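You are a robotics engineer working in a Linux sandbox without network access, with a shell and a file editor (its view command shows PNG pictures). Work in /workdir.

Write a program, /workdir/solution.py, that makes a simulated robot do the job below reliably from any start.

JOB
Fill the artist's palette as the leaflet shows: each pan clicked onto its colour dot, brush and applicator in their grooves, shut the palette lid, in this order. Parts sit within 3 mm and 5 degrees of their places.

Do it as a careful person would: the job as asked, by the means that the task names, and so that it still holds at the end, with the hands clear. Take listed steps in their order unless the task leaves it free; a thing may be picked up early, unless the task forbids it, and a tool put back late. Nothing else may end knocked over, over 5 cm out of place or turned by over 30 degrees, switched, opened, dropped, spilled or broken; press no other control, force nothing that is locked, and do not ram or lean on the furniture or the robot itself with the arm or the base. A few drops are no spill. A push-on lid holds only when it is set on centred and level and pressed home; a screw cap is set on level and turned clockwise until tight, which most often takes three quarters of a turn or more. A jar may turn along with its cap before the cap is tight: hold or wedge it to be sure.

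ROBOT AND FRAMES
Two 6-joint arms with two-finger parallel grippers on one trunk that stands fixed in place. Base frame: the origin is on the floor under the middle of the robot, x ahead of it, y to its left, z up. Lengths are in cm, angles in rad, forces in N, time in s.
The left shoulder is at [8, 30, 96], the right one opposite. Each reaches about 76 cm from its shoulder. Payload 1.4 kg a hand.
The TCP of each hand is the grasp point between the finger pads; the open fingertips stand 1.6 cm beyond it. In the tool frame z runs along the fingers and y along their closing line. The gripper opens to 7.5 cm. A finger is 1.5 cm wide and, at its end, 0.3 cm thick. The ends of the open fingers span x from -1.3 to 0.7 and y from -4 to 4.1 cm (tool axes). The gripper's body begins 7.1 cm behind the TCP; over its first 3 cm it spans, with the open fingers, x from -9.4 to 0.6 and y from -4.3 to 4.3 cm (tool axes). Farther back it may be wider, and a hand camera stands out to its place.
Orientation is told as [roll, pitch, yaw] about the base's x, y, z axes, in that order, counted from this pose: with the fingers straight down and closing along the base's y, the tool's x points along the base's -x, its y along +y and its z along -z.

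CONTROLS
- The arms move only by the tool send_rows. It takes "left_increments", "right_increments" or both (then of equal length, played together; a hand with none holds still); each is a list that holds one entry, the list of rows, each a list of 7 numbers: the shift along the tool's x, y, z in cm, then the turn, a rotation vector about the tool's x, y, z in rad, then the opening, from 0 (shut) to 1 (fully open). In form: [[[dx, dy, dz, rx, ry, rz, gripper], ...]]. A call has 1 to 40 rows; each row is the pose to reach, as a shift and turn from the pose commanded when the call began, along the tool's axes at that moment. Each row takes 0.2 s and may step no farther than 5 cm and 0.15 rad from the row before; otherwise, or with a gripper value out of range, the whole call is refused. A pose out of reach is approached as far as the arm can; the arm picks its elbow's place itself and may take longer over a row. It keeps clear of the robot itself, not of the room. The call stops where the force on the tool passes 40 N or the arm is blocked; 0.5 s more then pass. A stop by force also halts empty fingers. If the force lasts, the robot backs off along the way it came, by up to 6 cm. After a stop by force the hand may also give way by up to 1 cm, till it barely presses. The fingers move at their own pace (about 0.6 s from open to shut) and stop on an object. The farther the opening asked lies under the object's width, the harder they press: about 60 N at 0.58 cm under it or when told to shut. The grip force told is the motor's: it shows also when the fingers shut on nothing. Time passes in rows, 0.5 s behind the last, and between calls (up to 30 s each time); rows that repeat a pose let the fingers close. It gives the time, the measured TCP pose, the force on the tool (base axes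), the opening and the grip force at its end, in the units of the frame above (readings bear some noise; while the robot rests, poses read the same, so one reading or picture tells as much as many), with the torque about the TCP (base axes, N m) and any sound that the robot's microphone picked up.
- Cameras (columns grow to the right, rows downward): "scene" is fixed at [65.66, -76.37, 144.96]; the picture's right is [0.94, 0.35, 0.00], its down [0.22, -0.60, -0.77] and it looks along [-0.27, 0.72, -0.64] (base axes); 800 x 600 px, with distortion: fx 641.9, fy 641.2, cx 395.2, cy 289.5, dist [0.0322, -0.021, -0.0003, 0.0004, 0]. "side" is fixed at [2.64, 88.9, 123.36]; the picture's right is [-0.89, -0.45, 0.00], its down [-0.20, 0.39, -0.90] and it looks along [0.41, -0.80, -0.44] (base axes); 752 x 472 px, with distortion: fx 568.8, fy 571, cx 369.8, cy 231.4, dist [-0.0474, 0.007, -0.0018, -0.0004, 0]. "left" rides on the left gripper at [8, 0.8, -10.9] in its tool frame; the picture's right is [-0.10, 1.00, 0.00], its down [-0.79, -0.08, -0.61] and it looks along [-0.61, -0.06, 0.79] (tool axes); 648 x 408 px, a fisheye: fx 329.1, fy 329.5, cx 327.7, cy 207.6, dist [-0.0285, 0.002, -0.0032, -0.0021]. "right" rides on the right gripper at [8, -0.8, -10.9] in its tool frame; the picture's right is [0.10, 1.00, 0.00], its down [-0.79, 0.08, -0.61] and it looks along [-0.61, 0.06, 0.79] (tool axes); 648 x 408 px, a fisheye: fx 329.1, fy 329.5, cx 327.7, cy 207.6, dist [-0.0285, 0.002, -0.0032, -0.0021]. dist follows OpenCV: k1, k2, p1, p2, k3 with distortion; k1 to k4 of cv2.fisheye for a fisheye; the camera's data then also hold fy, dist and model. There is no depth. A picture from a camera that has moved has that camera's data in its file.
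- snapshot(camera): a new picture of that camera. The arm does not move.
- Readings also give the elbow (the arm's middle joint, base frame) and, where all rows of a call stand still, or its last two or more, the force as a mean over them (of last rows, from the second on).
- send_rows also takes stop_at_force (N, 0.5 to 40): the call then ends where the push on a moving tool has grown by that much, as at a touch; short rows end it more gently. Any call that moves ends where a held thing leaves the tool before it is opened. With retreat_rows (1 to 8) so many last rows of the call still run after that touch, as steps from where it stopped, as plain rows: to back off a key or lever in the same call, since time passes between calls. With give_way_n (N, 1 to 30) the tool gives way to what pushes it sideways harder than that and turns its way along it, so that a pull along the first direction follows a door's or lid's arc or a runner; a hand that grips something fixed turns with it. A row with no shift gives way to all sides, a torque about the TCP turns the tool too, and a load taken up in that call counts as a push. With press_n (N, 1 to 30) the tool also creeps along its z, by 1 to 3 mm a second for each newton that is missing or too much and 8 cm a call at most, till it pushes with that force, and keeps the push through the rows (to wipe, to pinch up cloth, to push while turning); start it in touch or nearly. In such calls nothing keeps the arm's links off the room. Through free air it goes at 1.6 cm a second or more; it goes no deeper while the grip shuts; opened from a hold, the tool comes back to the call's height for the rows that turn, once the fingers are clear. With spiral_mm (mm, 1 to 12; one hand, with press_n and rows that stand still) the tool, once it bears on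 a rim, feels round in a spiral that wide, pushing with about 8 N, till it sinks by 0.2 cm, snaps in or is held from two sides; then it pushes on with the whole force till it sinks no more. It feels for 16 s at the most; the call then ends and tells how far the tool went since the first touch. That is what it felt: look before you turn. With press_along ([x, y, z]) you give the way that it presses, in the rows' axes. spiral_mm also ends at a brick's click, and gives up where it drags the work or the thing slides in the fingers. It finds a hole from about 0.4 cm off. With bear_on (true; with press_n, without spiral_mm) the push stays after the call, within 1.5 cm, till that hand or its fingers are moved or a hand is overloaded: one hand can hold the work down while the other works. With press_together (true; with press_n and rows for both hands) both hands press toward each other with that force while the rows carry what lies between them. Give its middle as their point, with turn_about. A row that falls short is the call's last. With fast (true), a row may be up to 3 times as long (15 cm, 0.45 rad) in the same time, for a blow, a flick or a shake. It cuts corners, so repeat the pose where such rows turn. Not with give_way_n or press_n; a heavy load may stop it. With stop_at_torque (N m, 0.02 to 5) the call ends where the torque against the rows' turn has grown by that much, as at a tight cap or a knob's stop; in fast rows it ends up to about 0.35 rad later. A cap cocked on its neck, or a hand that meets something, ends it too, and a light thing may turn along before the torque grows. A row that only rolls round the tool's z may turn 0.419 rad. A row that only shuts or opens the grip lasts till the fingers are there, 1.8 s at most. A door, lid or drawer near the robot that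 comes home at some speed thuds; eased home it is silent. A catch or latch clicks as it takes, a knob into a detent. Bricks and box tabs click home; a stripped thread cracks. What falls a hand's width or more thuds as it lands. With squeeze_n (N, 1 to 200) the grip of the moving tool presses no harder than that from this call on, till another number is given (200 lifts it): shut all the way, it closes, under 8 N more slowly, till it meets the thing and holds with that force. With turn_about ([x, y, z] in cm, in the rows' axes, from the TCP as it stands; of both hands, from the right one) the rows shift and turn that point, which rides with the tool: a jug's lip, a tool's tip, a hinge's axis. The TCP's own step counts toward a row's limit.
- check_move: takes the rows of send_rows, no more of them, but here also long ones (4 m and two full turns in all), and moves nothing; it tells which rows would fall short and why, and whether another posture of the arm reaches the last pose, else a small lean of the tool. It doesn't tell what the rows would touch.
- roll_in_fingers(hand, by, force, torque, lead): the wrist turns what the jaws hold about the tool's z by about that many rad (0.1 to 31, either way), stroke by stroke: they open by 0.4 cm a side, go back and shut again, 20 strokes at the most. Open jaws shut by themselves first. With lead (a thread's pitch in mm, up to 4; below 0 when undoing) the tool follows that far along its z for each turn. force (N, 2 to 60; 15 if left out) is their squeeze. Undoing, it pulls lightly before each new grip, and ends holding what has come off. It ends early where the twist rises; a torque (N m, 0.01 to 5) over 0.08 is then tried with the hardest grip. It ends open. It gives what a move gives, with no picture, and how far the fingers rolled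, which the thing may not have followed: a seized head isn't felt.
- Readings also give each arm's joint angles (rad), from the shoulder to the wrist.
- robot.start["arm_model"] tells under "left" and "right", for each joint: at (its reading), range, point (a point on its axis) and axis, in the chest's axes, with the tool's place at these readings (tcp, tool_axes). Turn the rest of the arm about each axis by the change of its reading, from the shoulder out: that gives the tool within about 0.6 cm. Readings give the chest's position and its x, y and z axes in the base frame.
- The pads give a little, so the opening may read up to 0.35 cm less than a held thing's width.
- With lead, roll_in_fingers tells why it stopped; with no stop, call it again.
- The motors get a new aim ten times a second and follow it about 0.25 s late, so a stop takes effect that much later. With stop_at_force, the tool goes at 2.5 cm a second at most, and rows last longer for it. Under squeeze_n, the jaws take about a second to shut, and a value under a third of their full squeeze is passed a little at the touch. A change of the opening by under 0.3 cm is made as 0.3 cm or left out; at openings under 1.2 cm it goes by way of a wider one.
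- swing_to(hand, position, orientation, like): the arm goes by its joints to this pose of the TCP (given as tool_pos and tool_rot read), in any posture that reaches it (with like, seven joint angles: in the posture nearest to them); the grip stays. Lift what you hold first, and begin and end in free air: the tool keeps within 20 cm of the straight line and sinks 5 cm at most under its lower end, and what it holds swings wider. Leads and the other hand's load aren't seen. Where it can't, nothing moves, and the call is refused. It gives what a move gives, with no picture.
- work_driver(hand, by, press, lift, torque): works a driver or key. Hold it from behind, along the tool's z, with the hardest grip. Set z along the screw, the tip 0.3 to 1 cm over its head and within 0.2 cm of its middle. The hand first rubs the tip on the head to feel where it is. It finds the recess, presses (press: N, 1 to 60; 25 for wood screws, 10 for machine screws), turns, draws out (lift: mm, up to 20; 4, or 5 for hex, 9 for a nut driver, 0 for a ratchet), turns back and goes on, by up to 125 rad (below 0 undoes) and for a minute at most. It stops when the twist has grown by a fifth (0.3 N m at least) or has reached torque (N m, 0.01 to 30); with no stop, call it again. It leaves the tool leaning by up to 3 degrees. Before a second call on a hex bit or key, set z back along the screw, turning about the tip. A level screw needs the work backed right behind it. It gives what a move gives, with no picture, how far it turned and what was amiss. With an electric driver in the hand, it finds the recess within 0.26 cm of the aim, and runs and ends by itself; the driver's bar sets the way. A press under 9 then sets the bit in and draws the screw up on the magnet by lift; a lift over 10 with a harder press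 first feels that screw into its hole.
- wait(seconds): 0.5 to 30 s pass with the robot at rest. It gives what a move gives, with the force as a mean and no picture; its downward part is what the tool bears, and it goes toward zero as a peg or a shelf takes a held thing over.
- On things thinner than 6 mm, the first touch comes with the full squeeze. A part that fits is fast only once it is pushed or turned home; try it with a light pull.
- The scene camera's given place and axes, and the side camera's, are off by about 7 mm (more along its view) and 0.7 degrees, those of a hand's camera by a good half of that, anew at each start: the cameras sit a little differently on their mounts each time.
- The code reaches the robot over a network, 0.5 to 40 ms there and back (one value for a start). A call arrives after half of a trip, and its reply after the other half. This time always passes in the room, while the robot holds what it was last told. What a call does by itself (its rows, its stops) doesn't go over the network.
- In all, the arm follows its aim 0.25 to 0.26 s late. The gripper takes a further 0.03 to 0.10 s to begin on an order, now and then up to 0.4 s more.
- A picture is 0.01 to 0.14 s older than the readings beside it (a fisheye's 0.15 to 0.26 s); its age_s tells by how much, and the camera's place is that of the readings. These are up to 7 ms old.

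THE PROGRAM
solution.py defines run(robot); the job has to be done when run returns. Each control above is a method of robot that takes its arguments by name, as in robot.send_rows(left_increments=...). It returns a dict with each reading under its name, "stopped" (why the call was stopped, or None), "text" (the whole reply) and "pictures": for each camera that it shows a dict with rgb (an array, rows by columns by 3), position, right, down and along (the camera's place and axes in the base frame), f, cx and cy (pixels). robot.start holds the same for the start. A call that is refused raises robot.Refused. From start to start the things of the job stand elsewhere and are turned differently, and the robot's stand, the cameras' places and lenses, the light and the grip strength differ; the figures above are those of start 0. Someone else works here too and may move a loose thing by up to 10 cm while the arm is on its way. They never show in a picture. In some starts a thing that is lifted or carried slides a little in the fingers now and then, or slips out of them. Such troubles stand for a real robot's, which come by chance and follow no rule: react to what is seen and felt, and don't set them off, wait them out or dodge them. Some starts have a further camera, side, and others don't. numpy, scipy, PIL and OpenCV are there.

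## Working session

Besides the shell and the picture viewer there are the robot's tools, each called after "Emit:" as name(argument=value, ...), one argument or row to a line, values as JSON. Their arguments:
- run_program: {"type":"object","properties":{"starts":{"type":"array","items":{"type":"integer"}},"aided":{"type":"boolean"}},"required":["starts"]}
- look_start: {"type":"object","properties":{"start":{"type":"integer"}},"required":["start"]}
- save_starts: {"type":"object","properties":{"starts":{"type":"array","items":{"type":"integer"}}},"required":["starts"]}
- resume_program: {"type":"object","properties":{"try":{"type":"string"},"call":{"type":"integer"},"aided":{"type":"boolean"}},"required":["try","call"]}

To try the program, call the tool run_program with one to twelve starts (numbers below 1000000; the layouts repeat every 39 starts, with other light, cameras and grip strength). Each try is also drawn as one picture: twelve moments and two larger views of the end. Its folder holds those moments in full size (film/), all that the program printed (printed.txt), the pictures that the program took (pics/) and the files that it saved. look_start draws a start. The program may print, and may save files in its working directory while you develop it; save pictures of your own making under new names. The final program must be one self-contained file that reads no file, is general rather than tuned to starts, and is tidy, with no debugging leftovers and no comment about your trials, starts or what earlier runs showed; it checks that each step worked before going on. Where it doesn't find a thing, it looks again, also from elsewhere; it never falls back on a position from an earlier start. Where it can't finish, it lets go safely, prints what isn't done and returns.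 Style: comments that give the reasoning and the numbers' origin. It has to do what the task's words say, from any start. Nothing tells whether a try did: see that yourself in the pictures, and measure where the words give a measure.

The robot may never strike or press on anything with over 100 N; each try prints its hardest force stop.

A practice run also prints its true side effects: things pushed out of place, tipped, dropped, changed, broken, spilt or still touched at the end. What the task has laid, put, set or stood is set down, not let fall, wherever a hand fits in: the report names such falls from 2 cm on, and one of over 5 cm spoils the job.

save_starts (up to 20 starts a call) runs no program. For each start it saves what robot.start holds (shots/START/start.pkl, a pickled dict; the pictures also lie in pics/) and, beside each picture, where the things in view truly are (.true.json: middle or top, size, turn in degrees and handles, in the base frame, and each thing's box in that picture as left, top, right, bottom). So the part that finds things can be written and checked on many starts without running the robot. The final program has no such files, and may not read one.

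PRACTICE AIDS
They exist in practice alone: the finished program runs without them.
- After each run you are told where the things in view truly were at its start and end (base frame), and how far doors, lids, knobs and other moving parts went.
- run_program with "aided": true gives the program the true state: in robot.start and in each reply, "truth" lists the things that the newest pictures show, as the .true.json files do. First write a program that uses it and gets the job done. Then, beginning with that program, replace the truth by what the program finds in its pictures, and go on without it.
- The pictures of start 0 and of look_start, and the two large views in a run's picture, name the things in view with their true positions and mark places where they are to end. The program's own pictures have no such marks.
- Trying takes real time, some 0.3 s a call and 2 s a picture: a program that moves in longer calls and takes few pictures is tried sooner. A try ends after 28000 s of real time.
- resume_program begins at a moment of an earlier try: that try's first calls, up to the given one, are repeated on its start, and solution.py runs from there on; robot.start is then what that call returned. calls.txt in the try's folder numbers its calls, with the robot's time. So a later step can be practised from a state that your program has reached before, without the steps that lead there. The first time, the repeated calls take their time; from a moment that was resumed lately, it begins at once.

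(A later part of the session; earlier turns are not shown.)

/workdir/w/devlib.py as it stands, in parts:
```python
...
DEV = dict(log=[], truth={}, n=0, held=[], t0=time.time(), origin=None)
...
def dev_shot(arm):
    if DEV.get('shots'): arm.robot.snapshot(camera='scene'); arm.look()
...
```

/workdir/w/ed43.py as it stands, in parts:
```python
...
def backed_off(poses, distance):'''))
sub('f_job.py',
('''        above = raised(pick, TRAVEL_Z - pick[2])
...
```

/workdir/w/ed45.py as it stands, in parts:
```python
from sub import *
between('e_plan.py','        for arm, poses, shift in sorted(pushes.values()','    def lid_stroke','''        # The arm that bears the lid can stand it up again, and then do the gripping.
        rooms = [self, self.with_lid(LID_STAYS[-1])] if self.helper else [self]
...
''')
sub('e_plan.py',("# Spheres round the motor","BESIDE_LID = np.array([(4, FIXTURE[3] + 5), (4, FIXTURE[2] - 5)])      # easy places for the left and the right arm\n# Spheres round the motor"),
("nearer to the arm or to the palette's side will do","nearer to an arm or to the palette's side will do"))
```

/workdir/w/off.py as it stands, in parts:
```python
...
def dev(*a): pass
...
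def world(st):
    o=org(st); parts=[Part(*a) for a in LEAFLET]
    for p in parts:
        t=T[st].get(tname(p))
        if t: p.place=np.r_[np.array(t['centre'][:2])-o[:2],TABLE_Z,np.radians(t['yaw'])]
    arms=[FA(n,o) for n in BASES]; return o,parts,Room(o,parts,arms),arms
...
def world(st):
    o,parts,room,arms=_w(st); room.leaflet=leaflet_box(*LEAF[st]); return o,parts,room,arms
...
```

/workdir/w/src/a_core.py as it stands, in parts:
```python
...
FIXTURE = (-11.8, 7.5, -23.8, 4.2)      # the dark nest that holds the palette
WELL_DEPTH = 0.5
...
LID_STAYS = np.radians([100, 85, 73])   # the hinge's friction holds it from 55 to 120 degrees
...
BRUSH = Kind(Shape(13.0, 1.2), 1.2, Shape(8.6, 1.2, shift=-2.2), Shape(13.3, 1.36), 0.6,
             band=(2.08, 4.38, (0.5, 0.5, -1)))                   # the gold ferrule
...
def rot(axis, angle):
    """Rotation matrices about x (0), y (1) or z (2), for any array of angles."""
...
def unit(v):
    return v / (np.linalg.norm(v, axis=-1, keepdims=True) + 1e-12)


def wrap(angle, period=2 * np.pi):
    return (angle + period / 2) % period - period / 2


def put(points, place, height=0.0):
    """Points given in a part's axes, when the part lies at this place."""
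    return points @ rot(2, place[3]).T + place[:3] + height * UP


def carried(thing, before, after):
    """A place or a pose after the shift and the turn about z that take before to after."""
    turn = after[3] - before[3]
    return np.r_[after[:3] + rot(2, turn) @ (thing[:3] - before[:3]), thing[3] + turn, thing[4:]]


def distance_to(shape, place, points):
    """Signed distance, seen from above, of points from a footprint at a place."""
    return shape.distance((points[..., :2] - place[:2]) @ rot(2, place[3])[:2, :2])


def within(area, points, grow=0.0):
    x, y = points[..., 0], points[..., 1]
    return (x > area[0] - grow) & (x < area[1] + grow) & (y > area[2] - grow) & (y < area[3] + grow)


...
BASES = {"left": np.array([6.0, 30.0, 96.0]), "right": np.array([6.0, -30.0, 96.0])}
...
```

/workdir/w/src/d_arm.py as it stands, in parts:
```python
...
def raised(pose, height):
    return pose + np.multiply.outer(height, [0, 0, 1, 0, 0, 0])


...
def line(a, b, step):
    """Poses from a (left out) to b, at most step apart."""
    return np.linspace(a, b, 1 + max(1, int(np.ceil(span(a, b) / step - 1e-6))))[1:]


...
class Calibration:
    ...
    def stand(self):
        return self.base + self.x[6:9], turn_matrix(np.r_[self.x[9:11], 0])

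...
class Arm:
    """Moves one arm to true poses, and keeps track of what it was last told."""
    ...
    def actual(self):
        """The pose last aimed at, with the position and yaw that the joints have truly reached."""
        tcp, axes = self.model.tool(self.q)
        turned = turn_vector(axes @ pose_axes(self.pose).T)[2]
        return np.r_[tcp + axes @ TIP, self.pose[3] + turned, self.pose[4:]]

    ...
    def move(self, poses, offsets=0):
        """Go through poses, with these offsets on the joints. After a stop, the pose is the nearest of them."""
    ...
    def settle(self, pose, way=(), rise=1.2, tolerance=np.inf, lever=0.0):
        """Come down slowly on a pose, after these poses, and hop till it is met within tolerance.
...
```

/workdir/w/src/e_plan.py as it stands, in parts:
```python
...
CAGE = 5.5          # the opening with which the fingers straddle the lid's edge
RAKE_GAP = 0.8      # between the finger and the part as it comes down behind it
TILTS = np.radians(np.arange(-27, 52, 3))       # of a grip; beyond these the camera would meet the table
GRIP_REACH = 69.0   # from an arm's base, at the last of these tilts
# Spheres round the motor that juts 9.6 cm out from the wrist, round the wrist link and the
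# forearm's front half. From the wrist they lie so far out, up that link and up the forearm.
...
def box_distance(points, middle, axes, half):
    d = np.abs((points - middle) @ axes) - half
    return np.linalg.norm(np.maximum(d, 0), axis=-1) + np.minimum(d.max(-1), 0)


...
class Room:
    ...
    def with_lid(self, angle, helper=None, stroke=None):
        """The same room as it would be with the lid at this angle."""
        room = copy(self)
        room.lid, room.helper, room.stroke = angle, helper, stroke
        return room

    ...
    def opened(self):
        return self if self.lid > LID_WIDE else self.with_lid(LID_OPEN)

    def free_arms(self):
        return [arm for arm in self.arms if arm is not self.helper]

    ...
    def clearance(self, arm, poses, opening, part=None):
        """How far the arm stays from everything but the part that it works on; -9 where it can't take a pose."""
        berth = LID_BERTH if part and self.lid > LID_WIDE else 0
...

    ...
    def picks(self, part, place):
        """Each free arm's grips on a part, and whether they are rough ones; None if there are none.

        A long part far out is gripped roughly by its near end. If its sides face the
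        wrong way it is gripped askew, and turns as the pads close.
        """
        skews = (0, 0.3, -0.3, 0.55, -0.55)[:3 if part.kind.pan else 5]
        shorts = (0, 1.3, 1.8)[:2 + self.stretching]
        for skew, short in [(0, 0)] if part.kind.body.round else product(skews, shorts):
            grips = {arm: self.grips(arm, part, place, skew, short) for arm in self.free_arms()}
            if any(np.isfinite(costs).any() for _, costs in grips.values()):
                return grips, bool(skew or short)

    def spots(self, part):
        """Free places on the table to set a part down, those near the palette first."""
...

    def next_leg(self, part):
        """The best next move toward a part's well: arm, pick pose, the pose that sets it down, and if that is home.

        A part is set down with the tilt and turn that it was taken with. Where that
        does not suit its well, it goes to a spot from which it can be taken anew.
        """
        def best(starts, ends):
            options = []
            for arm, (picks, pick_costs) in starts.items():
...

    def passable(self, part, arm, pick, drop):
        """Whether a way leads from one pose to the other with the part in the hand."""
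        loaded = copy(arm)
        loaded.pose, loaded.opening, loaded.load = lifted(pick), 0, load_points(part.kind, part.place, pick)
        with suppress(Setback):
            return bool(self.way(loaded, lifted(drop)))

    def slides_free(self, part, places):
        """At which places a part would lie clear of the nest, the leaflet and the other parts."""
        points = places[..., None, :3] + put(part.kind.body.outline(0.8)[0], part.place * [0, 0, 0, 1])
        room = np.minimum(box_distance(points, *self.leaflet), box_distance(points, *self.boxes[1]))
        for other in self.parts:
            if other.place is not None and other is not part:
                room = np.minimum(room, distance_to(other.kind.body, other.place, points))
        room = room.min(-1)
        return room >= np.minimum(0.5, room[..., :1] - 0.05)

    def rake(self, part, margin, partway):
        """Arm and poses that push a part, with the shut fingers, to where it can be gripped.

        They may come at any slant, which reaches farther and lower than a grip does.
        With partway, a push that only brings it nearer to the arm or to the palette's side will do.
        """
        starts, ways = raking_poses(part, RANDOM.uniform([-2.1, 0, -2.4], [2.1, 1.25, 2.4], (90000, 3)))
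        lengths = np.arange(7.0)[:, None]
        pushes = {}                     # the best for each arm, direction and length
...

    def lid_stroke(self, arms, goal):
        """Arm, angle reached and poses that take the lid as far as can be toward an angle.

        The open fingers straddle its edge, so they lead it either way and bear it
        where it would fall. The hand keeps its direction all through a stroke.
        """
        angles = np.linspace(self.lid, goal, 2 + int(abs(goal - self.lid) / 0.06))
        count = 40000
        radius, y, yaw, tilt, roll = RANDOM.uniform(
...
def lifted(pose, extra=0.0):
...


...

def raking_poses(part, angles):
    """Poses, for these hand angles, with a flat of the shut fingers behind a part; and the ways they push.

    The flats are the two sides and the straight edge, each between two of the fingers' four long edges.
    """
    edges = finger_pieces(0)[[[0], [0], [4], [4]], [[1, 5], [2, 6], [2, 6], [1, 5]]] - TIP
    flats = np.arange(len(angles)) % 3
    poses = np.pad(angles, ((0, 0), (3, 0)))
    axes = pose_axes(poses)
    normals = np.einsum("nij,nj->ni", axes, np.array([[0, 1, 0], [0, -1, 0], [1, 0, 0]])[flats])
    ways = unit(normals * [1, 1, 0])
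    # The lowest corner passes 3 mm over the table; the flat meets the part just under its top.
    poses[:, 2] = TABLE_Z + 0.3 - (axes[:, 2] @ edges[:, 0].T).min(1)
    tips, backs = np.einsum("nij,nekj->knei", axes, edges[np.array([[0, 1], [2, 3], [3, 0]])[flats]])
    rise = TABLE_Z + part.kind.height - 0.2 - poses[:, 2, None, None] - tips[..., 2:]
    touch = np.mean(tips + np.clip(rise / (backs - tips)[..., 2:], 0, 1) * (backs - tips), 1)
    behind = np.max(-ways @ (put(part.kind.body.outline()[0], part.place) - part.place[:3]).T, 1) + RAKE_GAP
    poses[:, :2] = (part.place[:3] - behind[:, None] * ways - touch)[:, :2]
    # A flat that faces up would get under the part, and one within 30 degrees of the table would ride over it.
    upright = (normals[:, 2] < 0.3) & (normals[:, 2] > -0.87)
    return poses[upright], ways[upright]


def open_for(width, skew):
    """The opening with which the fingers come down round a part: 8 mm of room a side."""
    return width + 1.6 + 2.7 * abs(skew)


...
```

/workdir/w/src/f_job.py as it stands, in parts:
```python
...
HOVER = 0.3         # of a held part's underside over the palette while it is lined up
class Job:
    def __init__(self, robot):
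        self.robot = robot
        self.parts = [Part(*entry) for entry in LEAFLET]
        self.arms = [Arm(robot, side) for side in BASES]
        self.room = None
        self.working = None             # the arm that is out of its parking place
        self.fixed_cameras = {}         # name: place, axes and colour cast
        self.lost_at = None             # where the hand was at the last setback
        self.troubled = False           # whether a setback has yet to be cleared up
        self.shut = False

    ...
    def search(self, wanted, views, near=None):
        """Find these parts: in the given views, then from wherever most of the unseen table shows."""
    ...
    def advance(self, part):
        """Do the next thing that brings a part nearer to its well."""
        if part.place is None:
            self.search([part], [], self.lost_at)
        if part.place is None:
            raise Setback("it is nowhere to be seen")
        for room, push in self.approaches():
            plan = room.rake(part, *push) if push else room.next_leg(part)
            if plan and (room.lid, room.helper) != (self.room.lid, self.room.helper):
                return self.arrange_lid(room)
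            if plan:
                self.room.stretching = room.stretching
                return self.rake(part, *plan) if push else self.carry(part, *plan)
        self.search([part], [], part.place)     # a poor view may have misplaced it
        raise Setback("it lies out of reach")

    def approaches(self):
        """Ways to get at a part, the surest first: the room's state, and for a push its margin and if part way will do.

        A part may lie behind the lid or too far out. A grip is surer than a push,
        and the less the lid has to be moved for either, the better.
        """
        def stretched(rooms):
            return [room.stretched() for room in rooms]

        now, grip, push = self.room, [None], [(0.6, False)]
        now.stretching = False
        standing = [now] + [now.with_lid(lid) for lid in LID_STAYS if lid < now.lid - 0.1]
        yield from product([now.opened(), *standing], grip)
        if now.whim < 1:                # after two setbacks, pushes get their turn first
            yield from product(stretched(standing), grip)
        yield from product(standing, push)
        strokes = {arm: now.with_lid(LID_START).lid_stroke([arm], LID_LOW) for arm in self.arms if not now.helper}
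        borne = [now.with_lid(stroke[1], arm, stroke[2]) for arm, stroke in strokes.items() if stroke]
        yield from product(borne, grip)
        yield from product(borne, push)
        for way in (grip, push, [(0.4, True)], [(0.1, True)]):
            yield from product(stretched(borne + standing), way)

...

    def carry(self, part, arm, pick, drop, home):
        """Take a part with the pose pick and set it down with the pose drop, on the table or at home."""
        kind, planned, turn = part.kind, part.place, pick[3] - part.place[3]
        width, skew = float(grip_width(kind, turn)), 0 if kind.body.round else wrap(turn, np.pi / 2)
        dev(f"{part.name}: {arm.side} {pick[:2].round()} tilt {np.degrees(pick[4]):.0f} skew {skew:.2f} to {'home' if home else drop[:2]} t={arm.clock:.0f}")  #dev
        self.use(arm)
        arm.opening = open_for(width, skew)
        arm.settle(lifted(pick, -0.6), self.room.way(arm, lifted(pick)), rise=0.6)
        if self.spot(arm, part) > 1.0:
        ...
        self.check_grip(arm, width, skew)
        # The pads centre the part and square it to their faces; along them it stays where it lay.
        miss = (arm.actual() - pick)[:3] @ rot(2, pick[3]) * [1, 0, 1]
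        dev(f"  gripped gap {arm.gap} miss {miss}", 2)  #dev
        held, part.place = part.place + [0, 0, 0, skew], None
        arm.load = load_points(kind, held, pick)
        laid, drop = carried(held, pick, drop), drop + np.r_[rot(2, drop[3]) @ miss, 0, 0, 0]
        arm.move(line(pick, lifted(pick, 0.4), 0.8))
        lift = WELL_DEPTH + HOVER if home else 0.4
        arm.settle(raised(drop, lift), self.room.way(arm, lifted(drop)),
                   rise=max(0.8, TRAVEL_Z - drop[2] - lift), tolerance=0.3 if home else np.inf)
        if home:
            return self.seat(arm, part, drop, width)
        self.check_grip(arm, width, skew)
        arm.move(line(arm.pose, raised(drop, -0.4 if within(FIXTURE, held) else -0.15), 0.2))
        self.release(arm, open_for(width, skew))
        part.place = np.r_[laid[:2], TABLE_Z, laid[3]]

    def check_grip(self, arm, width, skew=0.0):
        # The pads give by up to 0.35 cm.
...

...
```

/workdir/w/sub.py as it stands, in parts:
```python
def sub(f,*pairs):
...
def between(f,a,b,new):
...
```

```bash
cd /workdir/w; cat > ed46.py <<'E'
from sub import *
sub('e_plan.py',("RAKE_GAP = 0.8      # between the finger and the part as it comes down behind it\n",
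"RAKE_GAP = 1.0      # between the brush and a far part as it comes down behind it\nRAKE_HOLD = 3.5     # how far short of its usual grip the brush is held for that: 2 cm from its end\n"),
("Each free arm's grips on a part, and whether they are rough ones; None if there are none.","Each free arm's grips on a part; None if there are none."),
("return grips, bool(skew or short)","return grips"))
between('e_plan.py','    def next_leg','    def passable','''    def next_leg(self, part, goals=None, short=0.0):
        """The best next move toward a part's well: arm, pick pose, the pose that sets it down, and if it is the last.

        A part is set down with the tilt and turn that it was taken with. Where that
        does not suit its well, it goes to a spot from which it can be taken anew.
        With goals, the last move ends in one of those grips instead, which hold it so far short.
        """
        def best(starts, ends):
            options = []
            for arm, (picks, pick_costs) in starts.items():
                drops, costs = ends[arm]
                index = np.unravel_index(np.argmin(pick_costs + costs), costs.shape)
                options.append(((pick_costs + costs)[index], arm, picks[index], drops[index], ends is goals))
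            return min(options, key=lambda option: option[0])

        def last_picks(place):
            return {arm: last.grips(arm, part, place, short=short) for arm in goals}

        here = self.picks(part, part.place)
        if here is None:
            return None
        last = self if goals else self.opened()
        goals = goals or {arm: last.grips(arm, part, part.home) for arm in self.arms}
        cost, *leg = best(last_picks(part.place), goals)
        # If it may sit crooked in the fingers, or the lid is in the way, it goes to the table first.
        if within(FIXTURE, part.place) or self is not last:
            cost = np.inf
        # A second leg is worth it only if it makes the work at the end clearly easier.
        detour = 1.5
        least = detour + 1 + sum(min(costs.min() for _, costs in grips.values()) for grips in (here, goals))
        for spot in self.spots(part):
            if cost <= least + 1:
                break
            retakes = last_picks(spot)
            drops = retakes if self is last and not short else {arm: self.grips(arm, part, spot) for arm in here}
            first, *first_leg = best(here, drops)
            total = first + detour + best(retakes, goals)[0]
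            if total < cost:
                cost, leg = total, first_leg
        return leg if np.isfinite(cost) and self.passable(part, *leg[:3]) else None

''')
between('e_plan.py','    def slides_free','    def lid_stroke','''    def slides_free(self, part, place, way):
        """How many cm, up to 12, a part can slide from a place clear of the nest, the leaflet and the other parts."""
        points = put(part.kind.body.outline(0.8)[0], place) + np.arange(13)[:, None, None] * way
        room = np.minimum(box_distance(points, *self.leaflet), box_distance(points, *self.boxes[1]))
        for other in self.parts:
            if other.place is not None and other is not part:
                room = np.minimum(room, distance_to(other.kind.body, other.place, points))
        room = room.min(-1)
        return np.cumprod(room >= np.clip(room[0] - 0.05, -0.2, 0.5)).sum() - 1

    def pushes(self, part, brush):
        """All straight pushes on a part with the side of the brush's head: shift, arm, and its grips at the outset."""
        outline = put(part.kind.body.outline()[0], part.place) - part.place[:3]
        others = copy(self)
        others.parts = [other for other in self.parts if other not in (part, brush)]
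        for yaw, side in product(np.arange(-2, 2, 0.15), (-1, 1)):
            along, way = rot(2, yaw)[:, 0], side * rot(2, yaw)[:, 1]
            # The head passes 2 cm beyond the part's middle, lest the part roll off its end.
            behind = np.max(-outline @ way) + BRUSH.body.width / 2 + RAKE_GAP
            place = np.r_[part.place[:3] - behind * way - (BRUSH.body.length / 2 - 2) * along, yaw]
            free = min(others.slides_free(brush, place, way), others.slides_free(part, part.place, way))
            for arm in self.free_arms():
                poses, costs = self.grips(arm, brush, place, short=RAKE_HOLD)
                costs[:, 1] = np.inf                    # these are turned toward the handle
                for length in range(1, free + 1):
                    moved = poses + np.r_[length * way, 0, 0, 0]
                    costs = np.where(others.clearance(arm, moved, BRUSH.body.width, brush) > 0.3, costs, np.inf)
                    if np.isinf(costs).all():
                        break
                    yield length * way, arm, (poses, costs)

    def rake(self, part, brush, partway):
        """The brush's next leg toward a push that brings a part to where it can be gripped, and that push's shift.

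        With partway, a push that only brings it nearer to an arm or to the palette's side will do.
        """
        def in_reach(shift):            # also if it stays 1.5 cm behind
            ends = [part.place + np.r_[shift - (RAKE_GAP + behind) * unit(shift), 0] for behind in (1.5, 0)]
            return any(all(room.picks(part, end) for end in ends) for room in rooms)

        def remoteness(shift):
            place, bases = (part.place[:3] + shift)[:2], np.array([arm.model.stand()[0][:2] for arm in self.arms])
            too_far = np.maximum(np.linalg.norm(place - bases, axis=1), GRIP_REACH)
            return np.min(np.linalg.norm(place - BESIDE_LID, axis=1) + 3 * too_far)

        if brush is part or brush.done or brush.place is None:
            return None
        rooms = [self.with_lid(LID_STAYS[-1]), self.with_lid(self.lid)]
        rooms = [self, self.with_lid(LID_STAYS[-1])]
        pushes = sorted(self.pushes(part, brush), key=lambda push: remoteness(push[0]))
        for shift, arm, grips in pushes[:8]:
            if in_reach(shift) or partway and remoteness(shift) < remoteness(0) - 3:
                leg = self.next_leg(brush, {arm: grips}, RAKE_HOLD)
                if leg:
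                    return *leg, shift

''')
sub('e_plan.py',("# Spheres round the motor","BESIDE_LID = np.array([(4, FIXTURE[3] + 5), (4, FIXTURE[2] - 5)])      # easy places for the left and the right arm\n# Spheres round the motor"),
("        rooms = [self.with_lid(LID_STAYS[-1]), self.with_lid(self.lid)]\n",""))
between('e_plan.py','def raking_poses','def open_for','')
sub('f_job.py',('''            plan = room.rake(part, *push) if push else room.next_leg(part)
''','''            plan = room.rake(part, self.brush, *push) if push else room.next_leg(part)
'''),("        self.arms = [Arm(robot, side) for side in BASES]\n","        self.brush = self.parts[-2]\n        self.arms = [Arm(robot, side) for side in BASES]\n"),
("[(0.6, False)]","[(False,)]"),("for way in (grip, push, [(0.4, True)], [(0.1, True)]):","for way in (grip, push, [(True,)]):"))
between('f_job.py','    def rake(','    def carry','''    def rake(self, part, arm, pick, start, last, shift):
        """Do the brush's next leg; on the last, push a far part with it and lay it back."""
        def push():
            low, high = raised(start, 0.05), lifted(start)
            arm.settle(low, self.room.way(arm, high), rise=high[2] - low[2], tolerance=0.4)
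            self.check_grip(arm, BRUSH.body.width)
            dev_shot(arm)  #dev
            part.place = part.place + np.r_[shift - RAKE_GAP * unit(shift), 0]
            stroke = line(low, low + np.r_[shift, 0, 0, 0], 0.4)
            arm.move([*stroke, stroke[-1], stroke[-1]])
            dev(f"  raked, tip off {(arm.actual() - arm.pose)[:3]}")  #dev
            dev_shot(arm)  #dev
            dev(f"  brush {DEV['truth'].get('palette brush')}")  #dev
            arm.move([*stroke[::-2], *line(low, high, 0.8)])

        if not last:
            return self.carry(self.brush, arm, pick, start, False)
        dev(f"{part.name}: {arm.side} rakes {start} by {shift[:2]} lid {np.degrees(self.room.lid):.0f}")  #dev
        before = part.place
        self.search([part], [], before)         # a close look comes first, lest the brush land on it
        if part.place is not None and np.linalg.norm((part.place - before)[:2]) < 0.5:
            self.carry(self.brush, arm, pick, pick, False, push)
            expected = part.place  #dev
            self.search([part], [], part.place)
            dev(f"  part off {None if part.place is None else part.place - expected}")  #dev

''')
sub('f_job.py',("def carry(self, part, arm, pick, drop, home):","def carry(self, part, arm, pick, drop, home, errand=None):"),
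("        lift = WELL_DEPTH + HOVER if home else 0.4\n","        if errand:\n            errand()\n        lift = WELL_DEPTH + HOVER if home else 0.4\n"))
E
python ed46.py
cat > p20.py <<'E'
from off import *
from multiprocessing import Pool
def sim(st,bb=0.,moved=None,only=False,N=4):
    o,parts,room,arms=world(st)
    for a in arms: a.model.x[3]=bb/23; a.model.x[6]=bb
    J=Job.__new__(Job); J.room=room; J.arms=arms; J.parts=parts; J.brush=parts[-2]; txt=[]; t0=time.time()
    if moved: parts[moved[0]].place[:2]=moved[1]
    def carry(part,arm,pick,drop,home):
        if home: part.done=True; part.place=part.home; return
        skew=0 if part.kind.body.round else wrap(pick[3]-part.place[3],np.pi/2)
        txt.append(f'{part.name[:2]}:{arm.side[0]}{np.degrees(pick[4]):.0f}')
        part.place=carried(part.place+[0,0,0,skew],pick,drop)
    def slide(part,arm,*a):
        if len(a)==1: poses=a[0]; txt.append(f'[{part.name} {part.place[:2].round()} {arm.side[0]} rake {(poses[-1]-poses[1])[:2].round()}]'); part.place=part.place+np.r_[(poses[-1]-poses[1])[:3],0]; return
        pick,start,last,shift=a
        if not last: return carry(J.brush,arm,pick,start,False)
        txt.append(f'[{part.name} {part.place[:2].round()} {arm.side[0]} rake {shift[:2].round()} {np.degrees(start[3:5]).round()}]'); part.place=part.place+np.r_[shift-RAKE_GAP*unit(shift),0]
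    def arrange(r):
        room.lid,room.helper,room.stroke=r.lid,r.helper,r.stroke; txt.append(f'LID{np.degrees(r.lid):.0f}'+(r.helper.side[0] if r.helper else ''))
    J.carry,J.rake,J.arrange_lid=carry,slide,arrange; J.search=lambda *a:0
    for i,p in enumerate(parts):
        sb=0
        if only and i!=moved[0]:
            if i<moved[0]: p.place=p.home; p.done=True
            continue
        for steps in range(30):
            if p.place is None or p.done: break
            room.whim=0.7*(sb+steps//8)
            try: J.advance(p)
            except Setback as s:
                sb+=1; txt.append('x')
                if sb==N: txt.append(f'FAIL {p.name} {p.place[:2].round()} {min(np.linalg.norm((p.place[:3]-a.model.stand()[0])[:2]) for a in arms):.1f}'); break
        else: txt.append(f'LOOP {p.name}')
        p.place=p.home; p.done=True
    return f'{st} b{bb} {time.time()-t0:.0f}s '+' '.join(txt)
def job(a): return sim(*a)
if __name__=='__main__':
    for t in Pool(2).imap(job,eval(sys.argv[1])): print(t,flush=True)
E
timeout 570 python p20.py "[(26,0.,None,False,2),(29,-1.2,None,False,2),(23,0.,(1,[32.2,-28.2]),True,2),(26,-1.2,None,False,2)]"
```

```text
26 b0.0 37s be:r3 pi:r39 x x FAIL purple pan [ 21. -23.] 71.7 x x FAIL yellow pan [ 19. -14.] 72.8 te:r36 br:r27 ap:l18
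29 b-1.2 51s be:r0 pu:r0 ye:r0 br:l-9 [pink blusher [ 21. -26.] r rake [-3.  5.] [32. 42.]] LID73 pi:r51 LID130 or:r51 ap:l18
23 b0.0 61s br:l48 LID14l br:r3 [beige pan [ 32. -28.] r rake [-6.  8.] [40. 48.]] [beige pan [ 26. -21.] r rake [-2.  1.] [49. 42.]] x x FAIL beige pan [ 26. -21.] 68.0
26 b-1.2 37s be:r6 pi:r42 x x FAIL purple pan [ 21. -23.] 72.8 x x FAIL yellow pan [ 19. -14.] 73.9 te:r39 pi:l-3 br:r30 ap:l21
```

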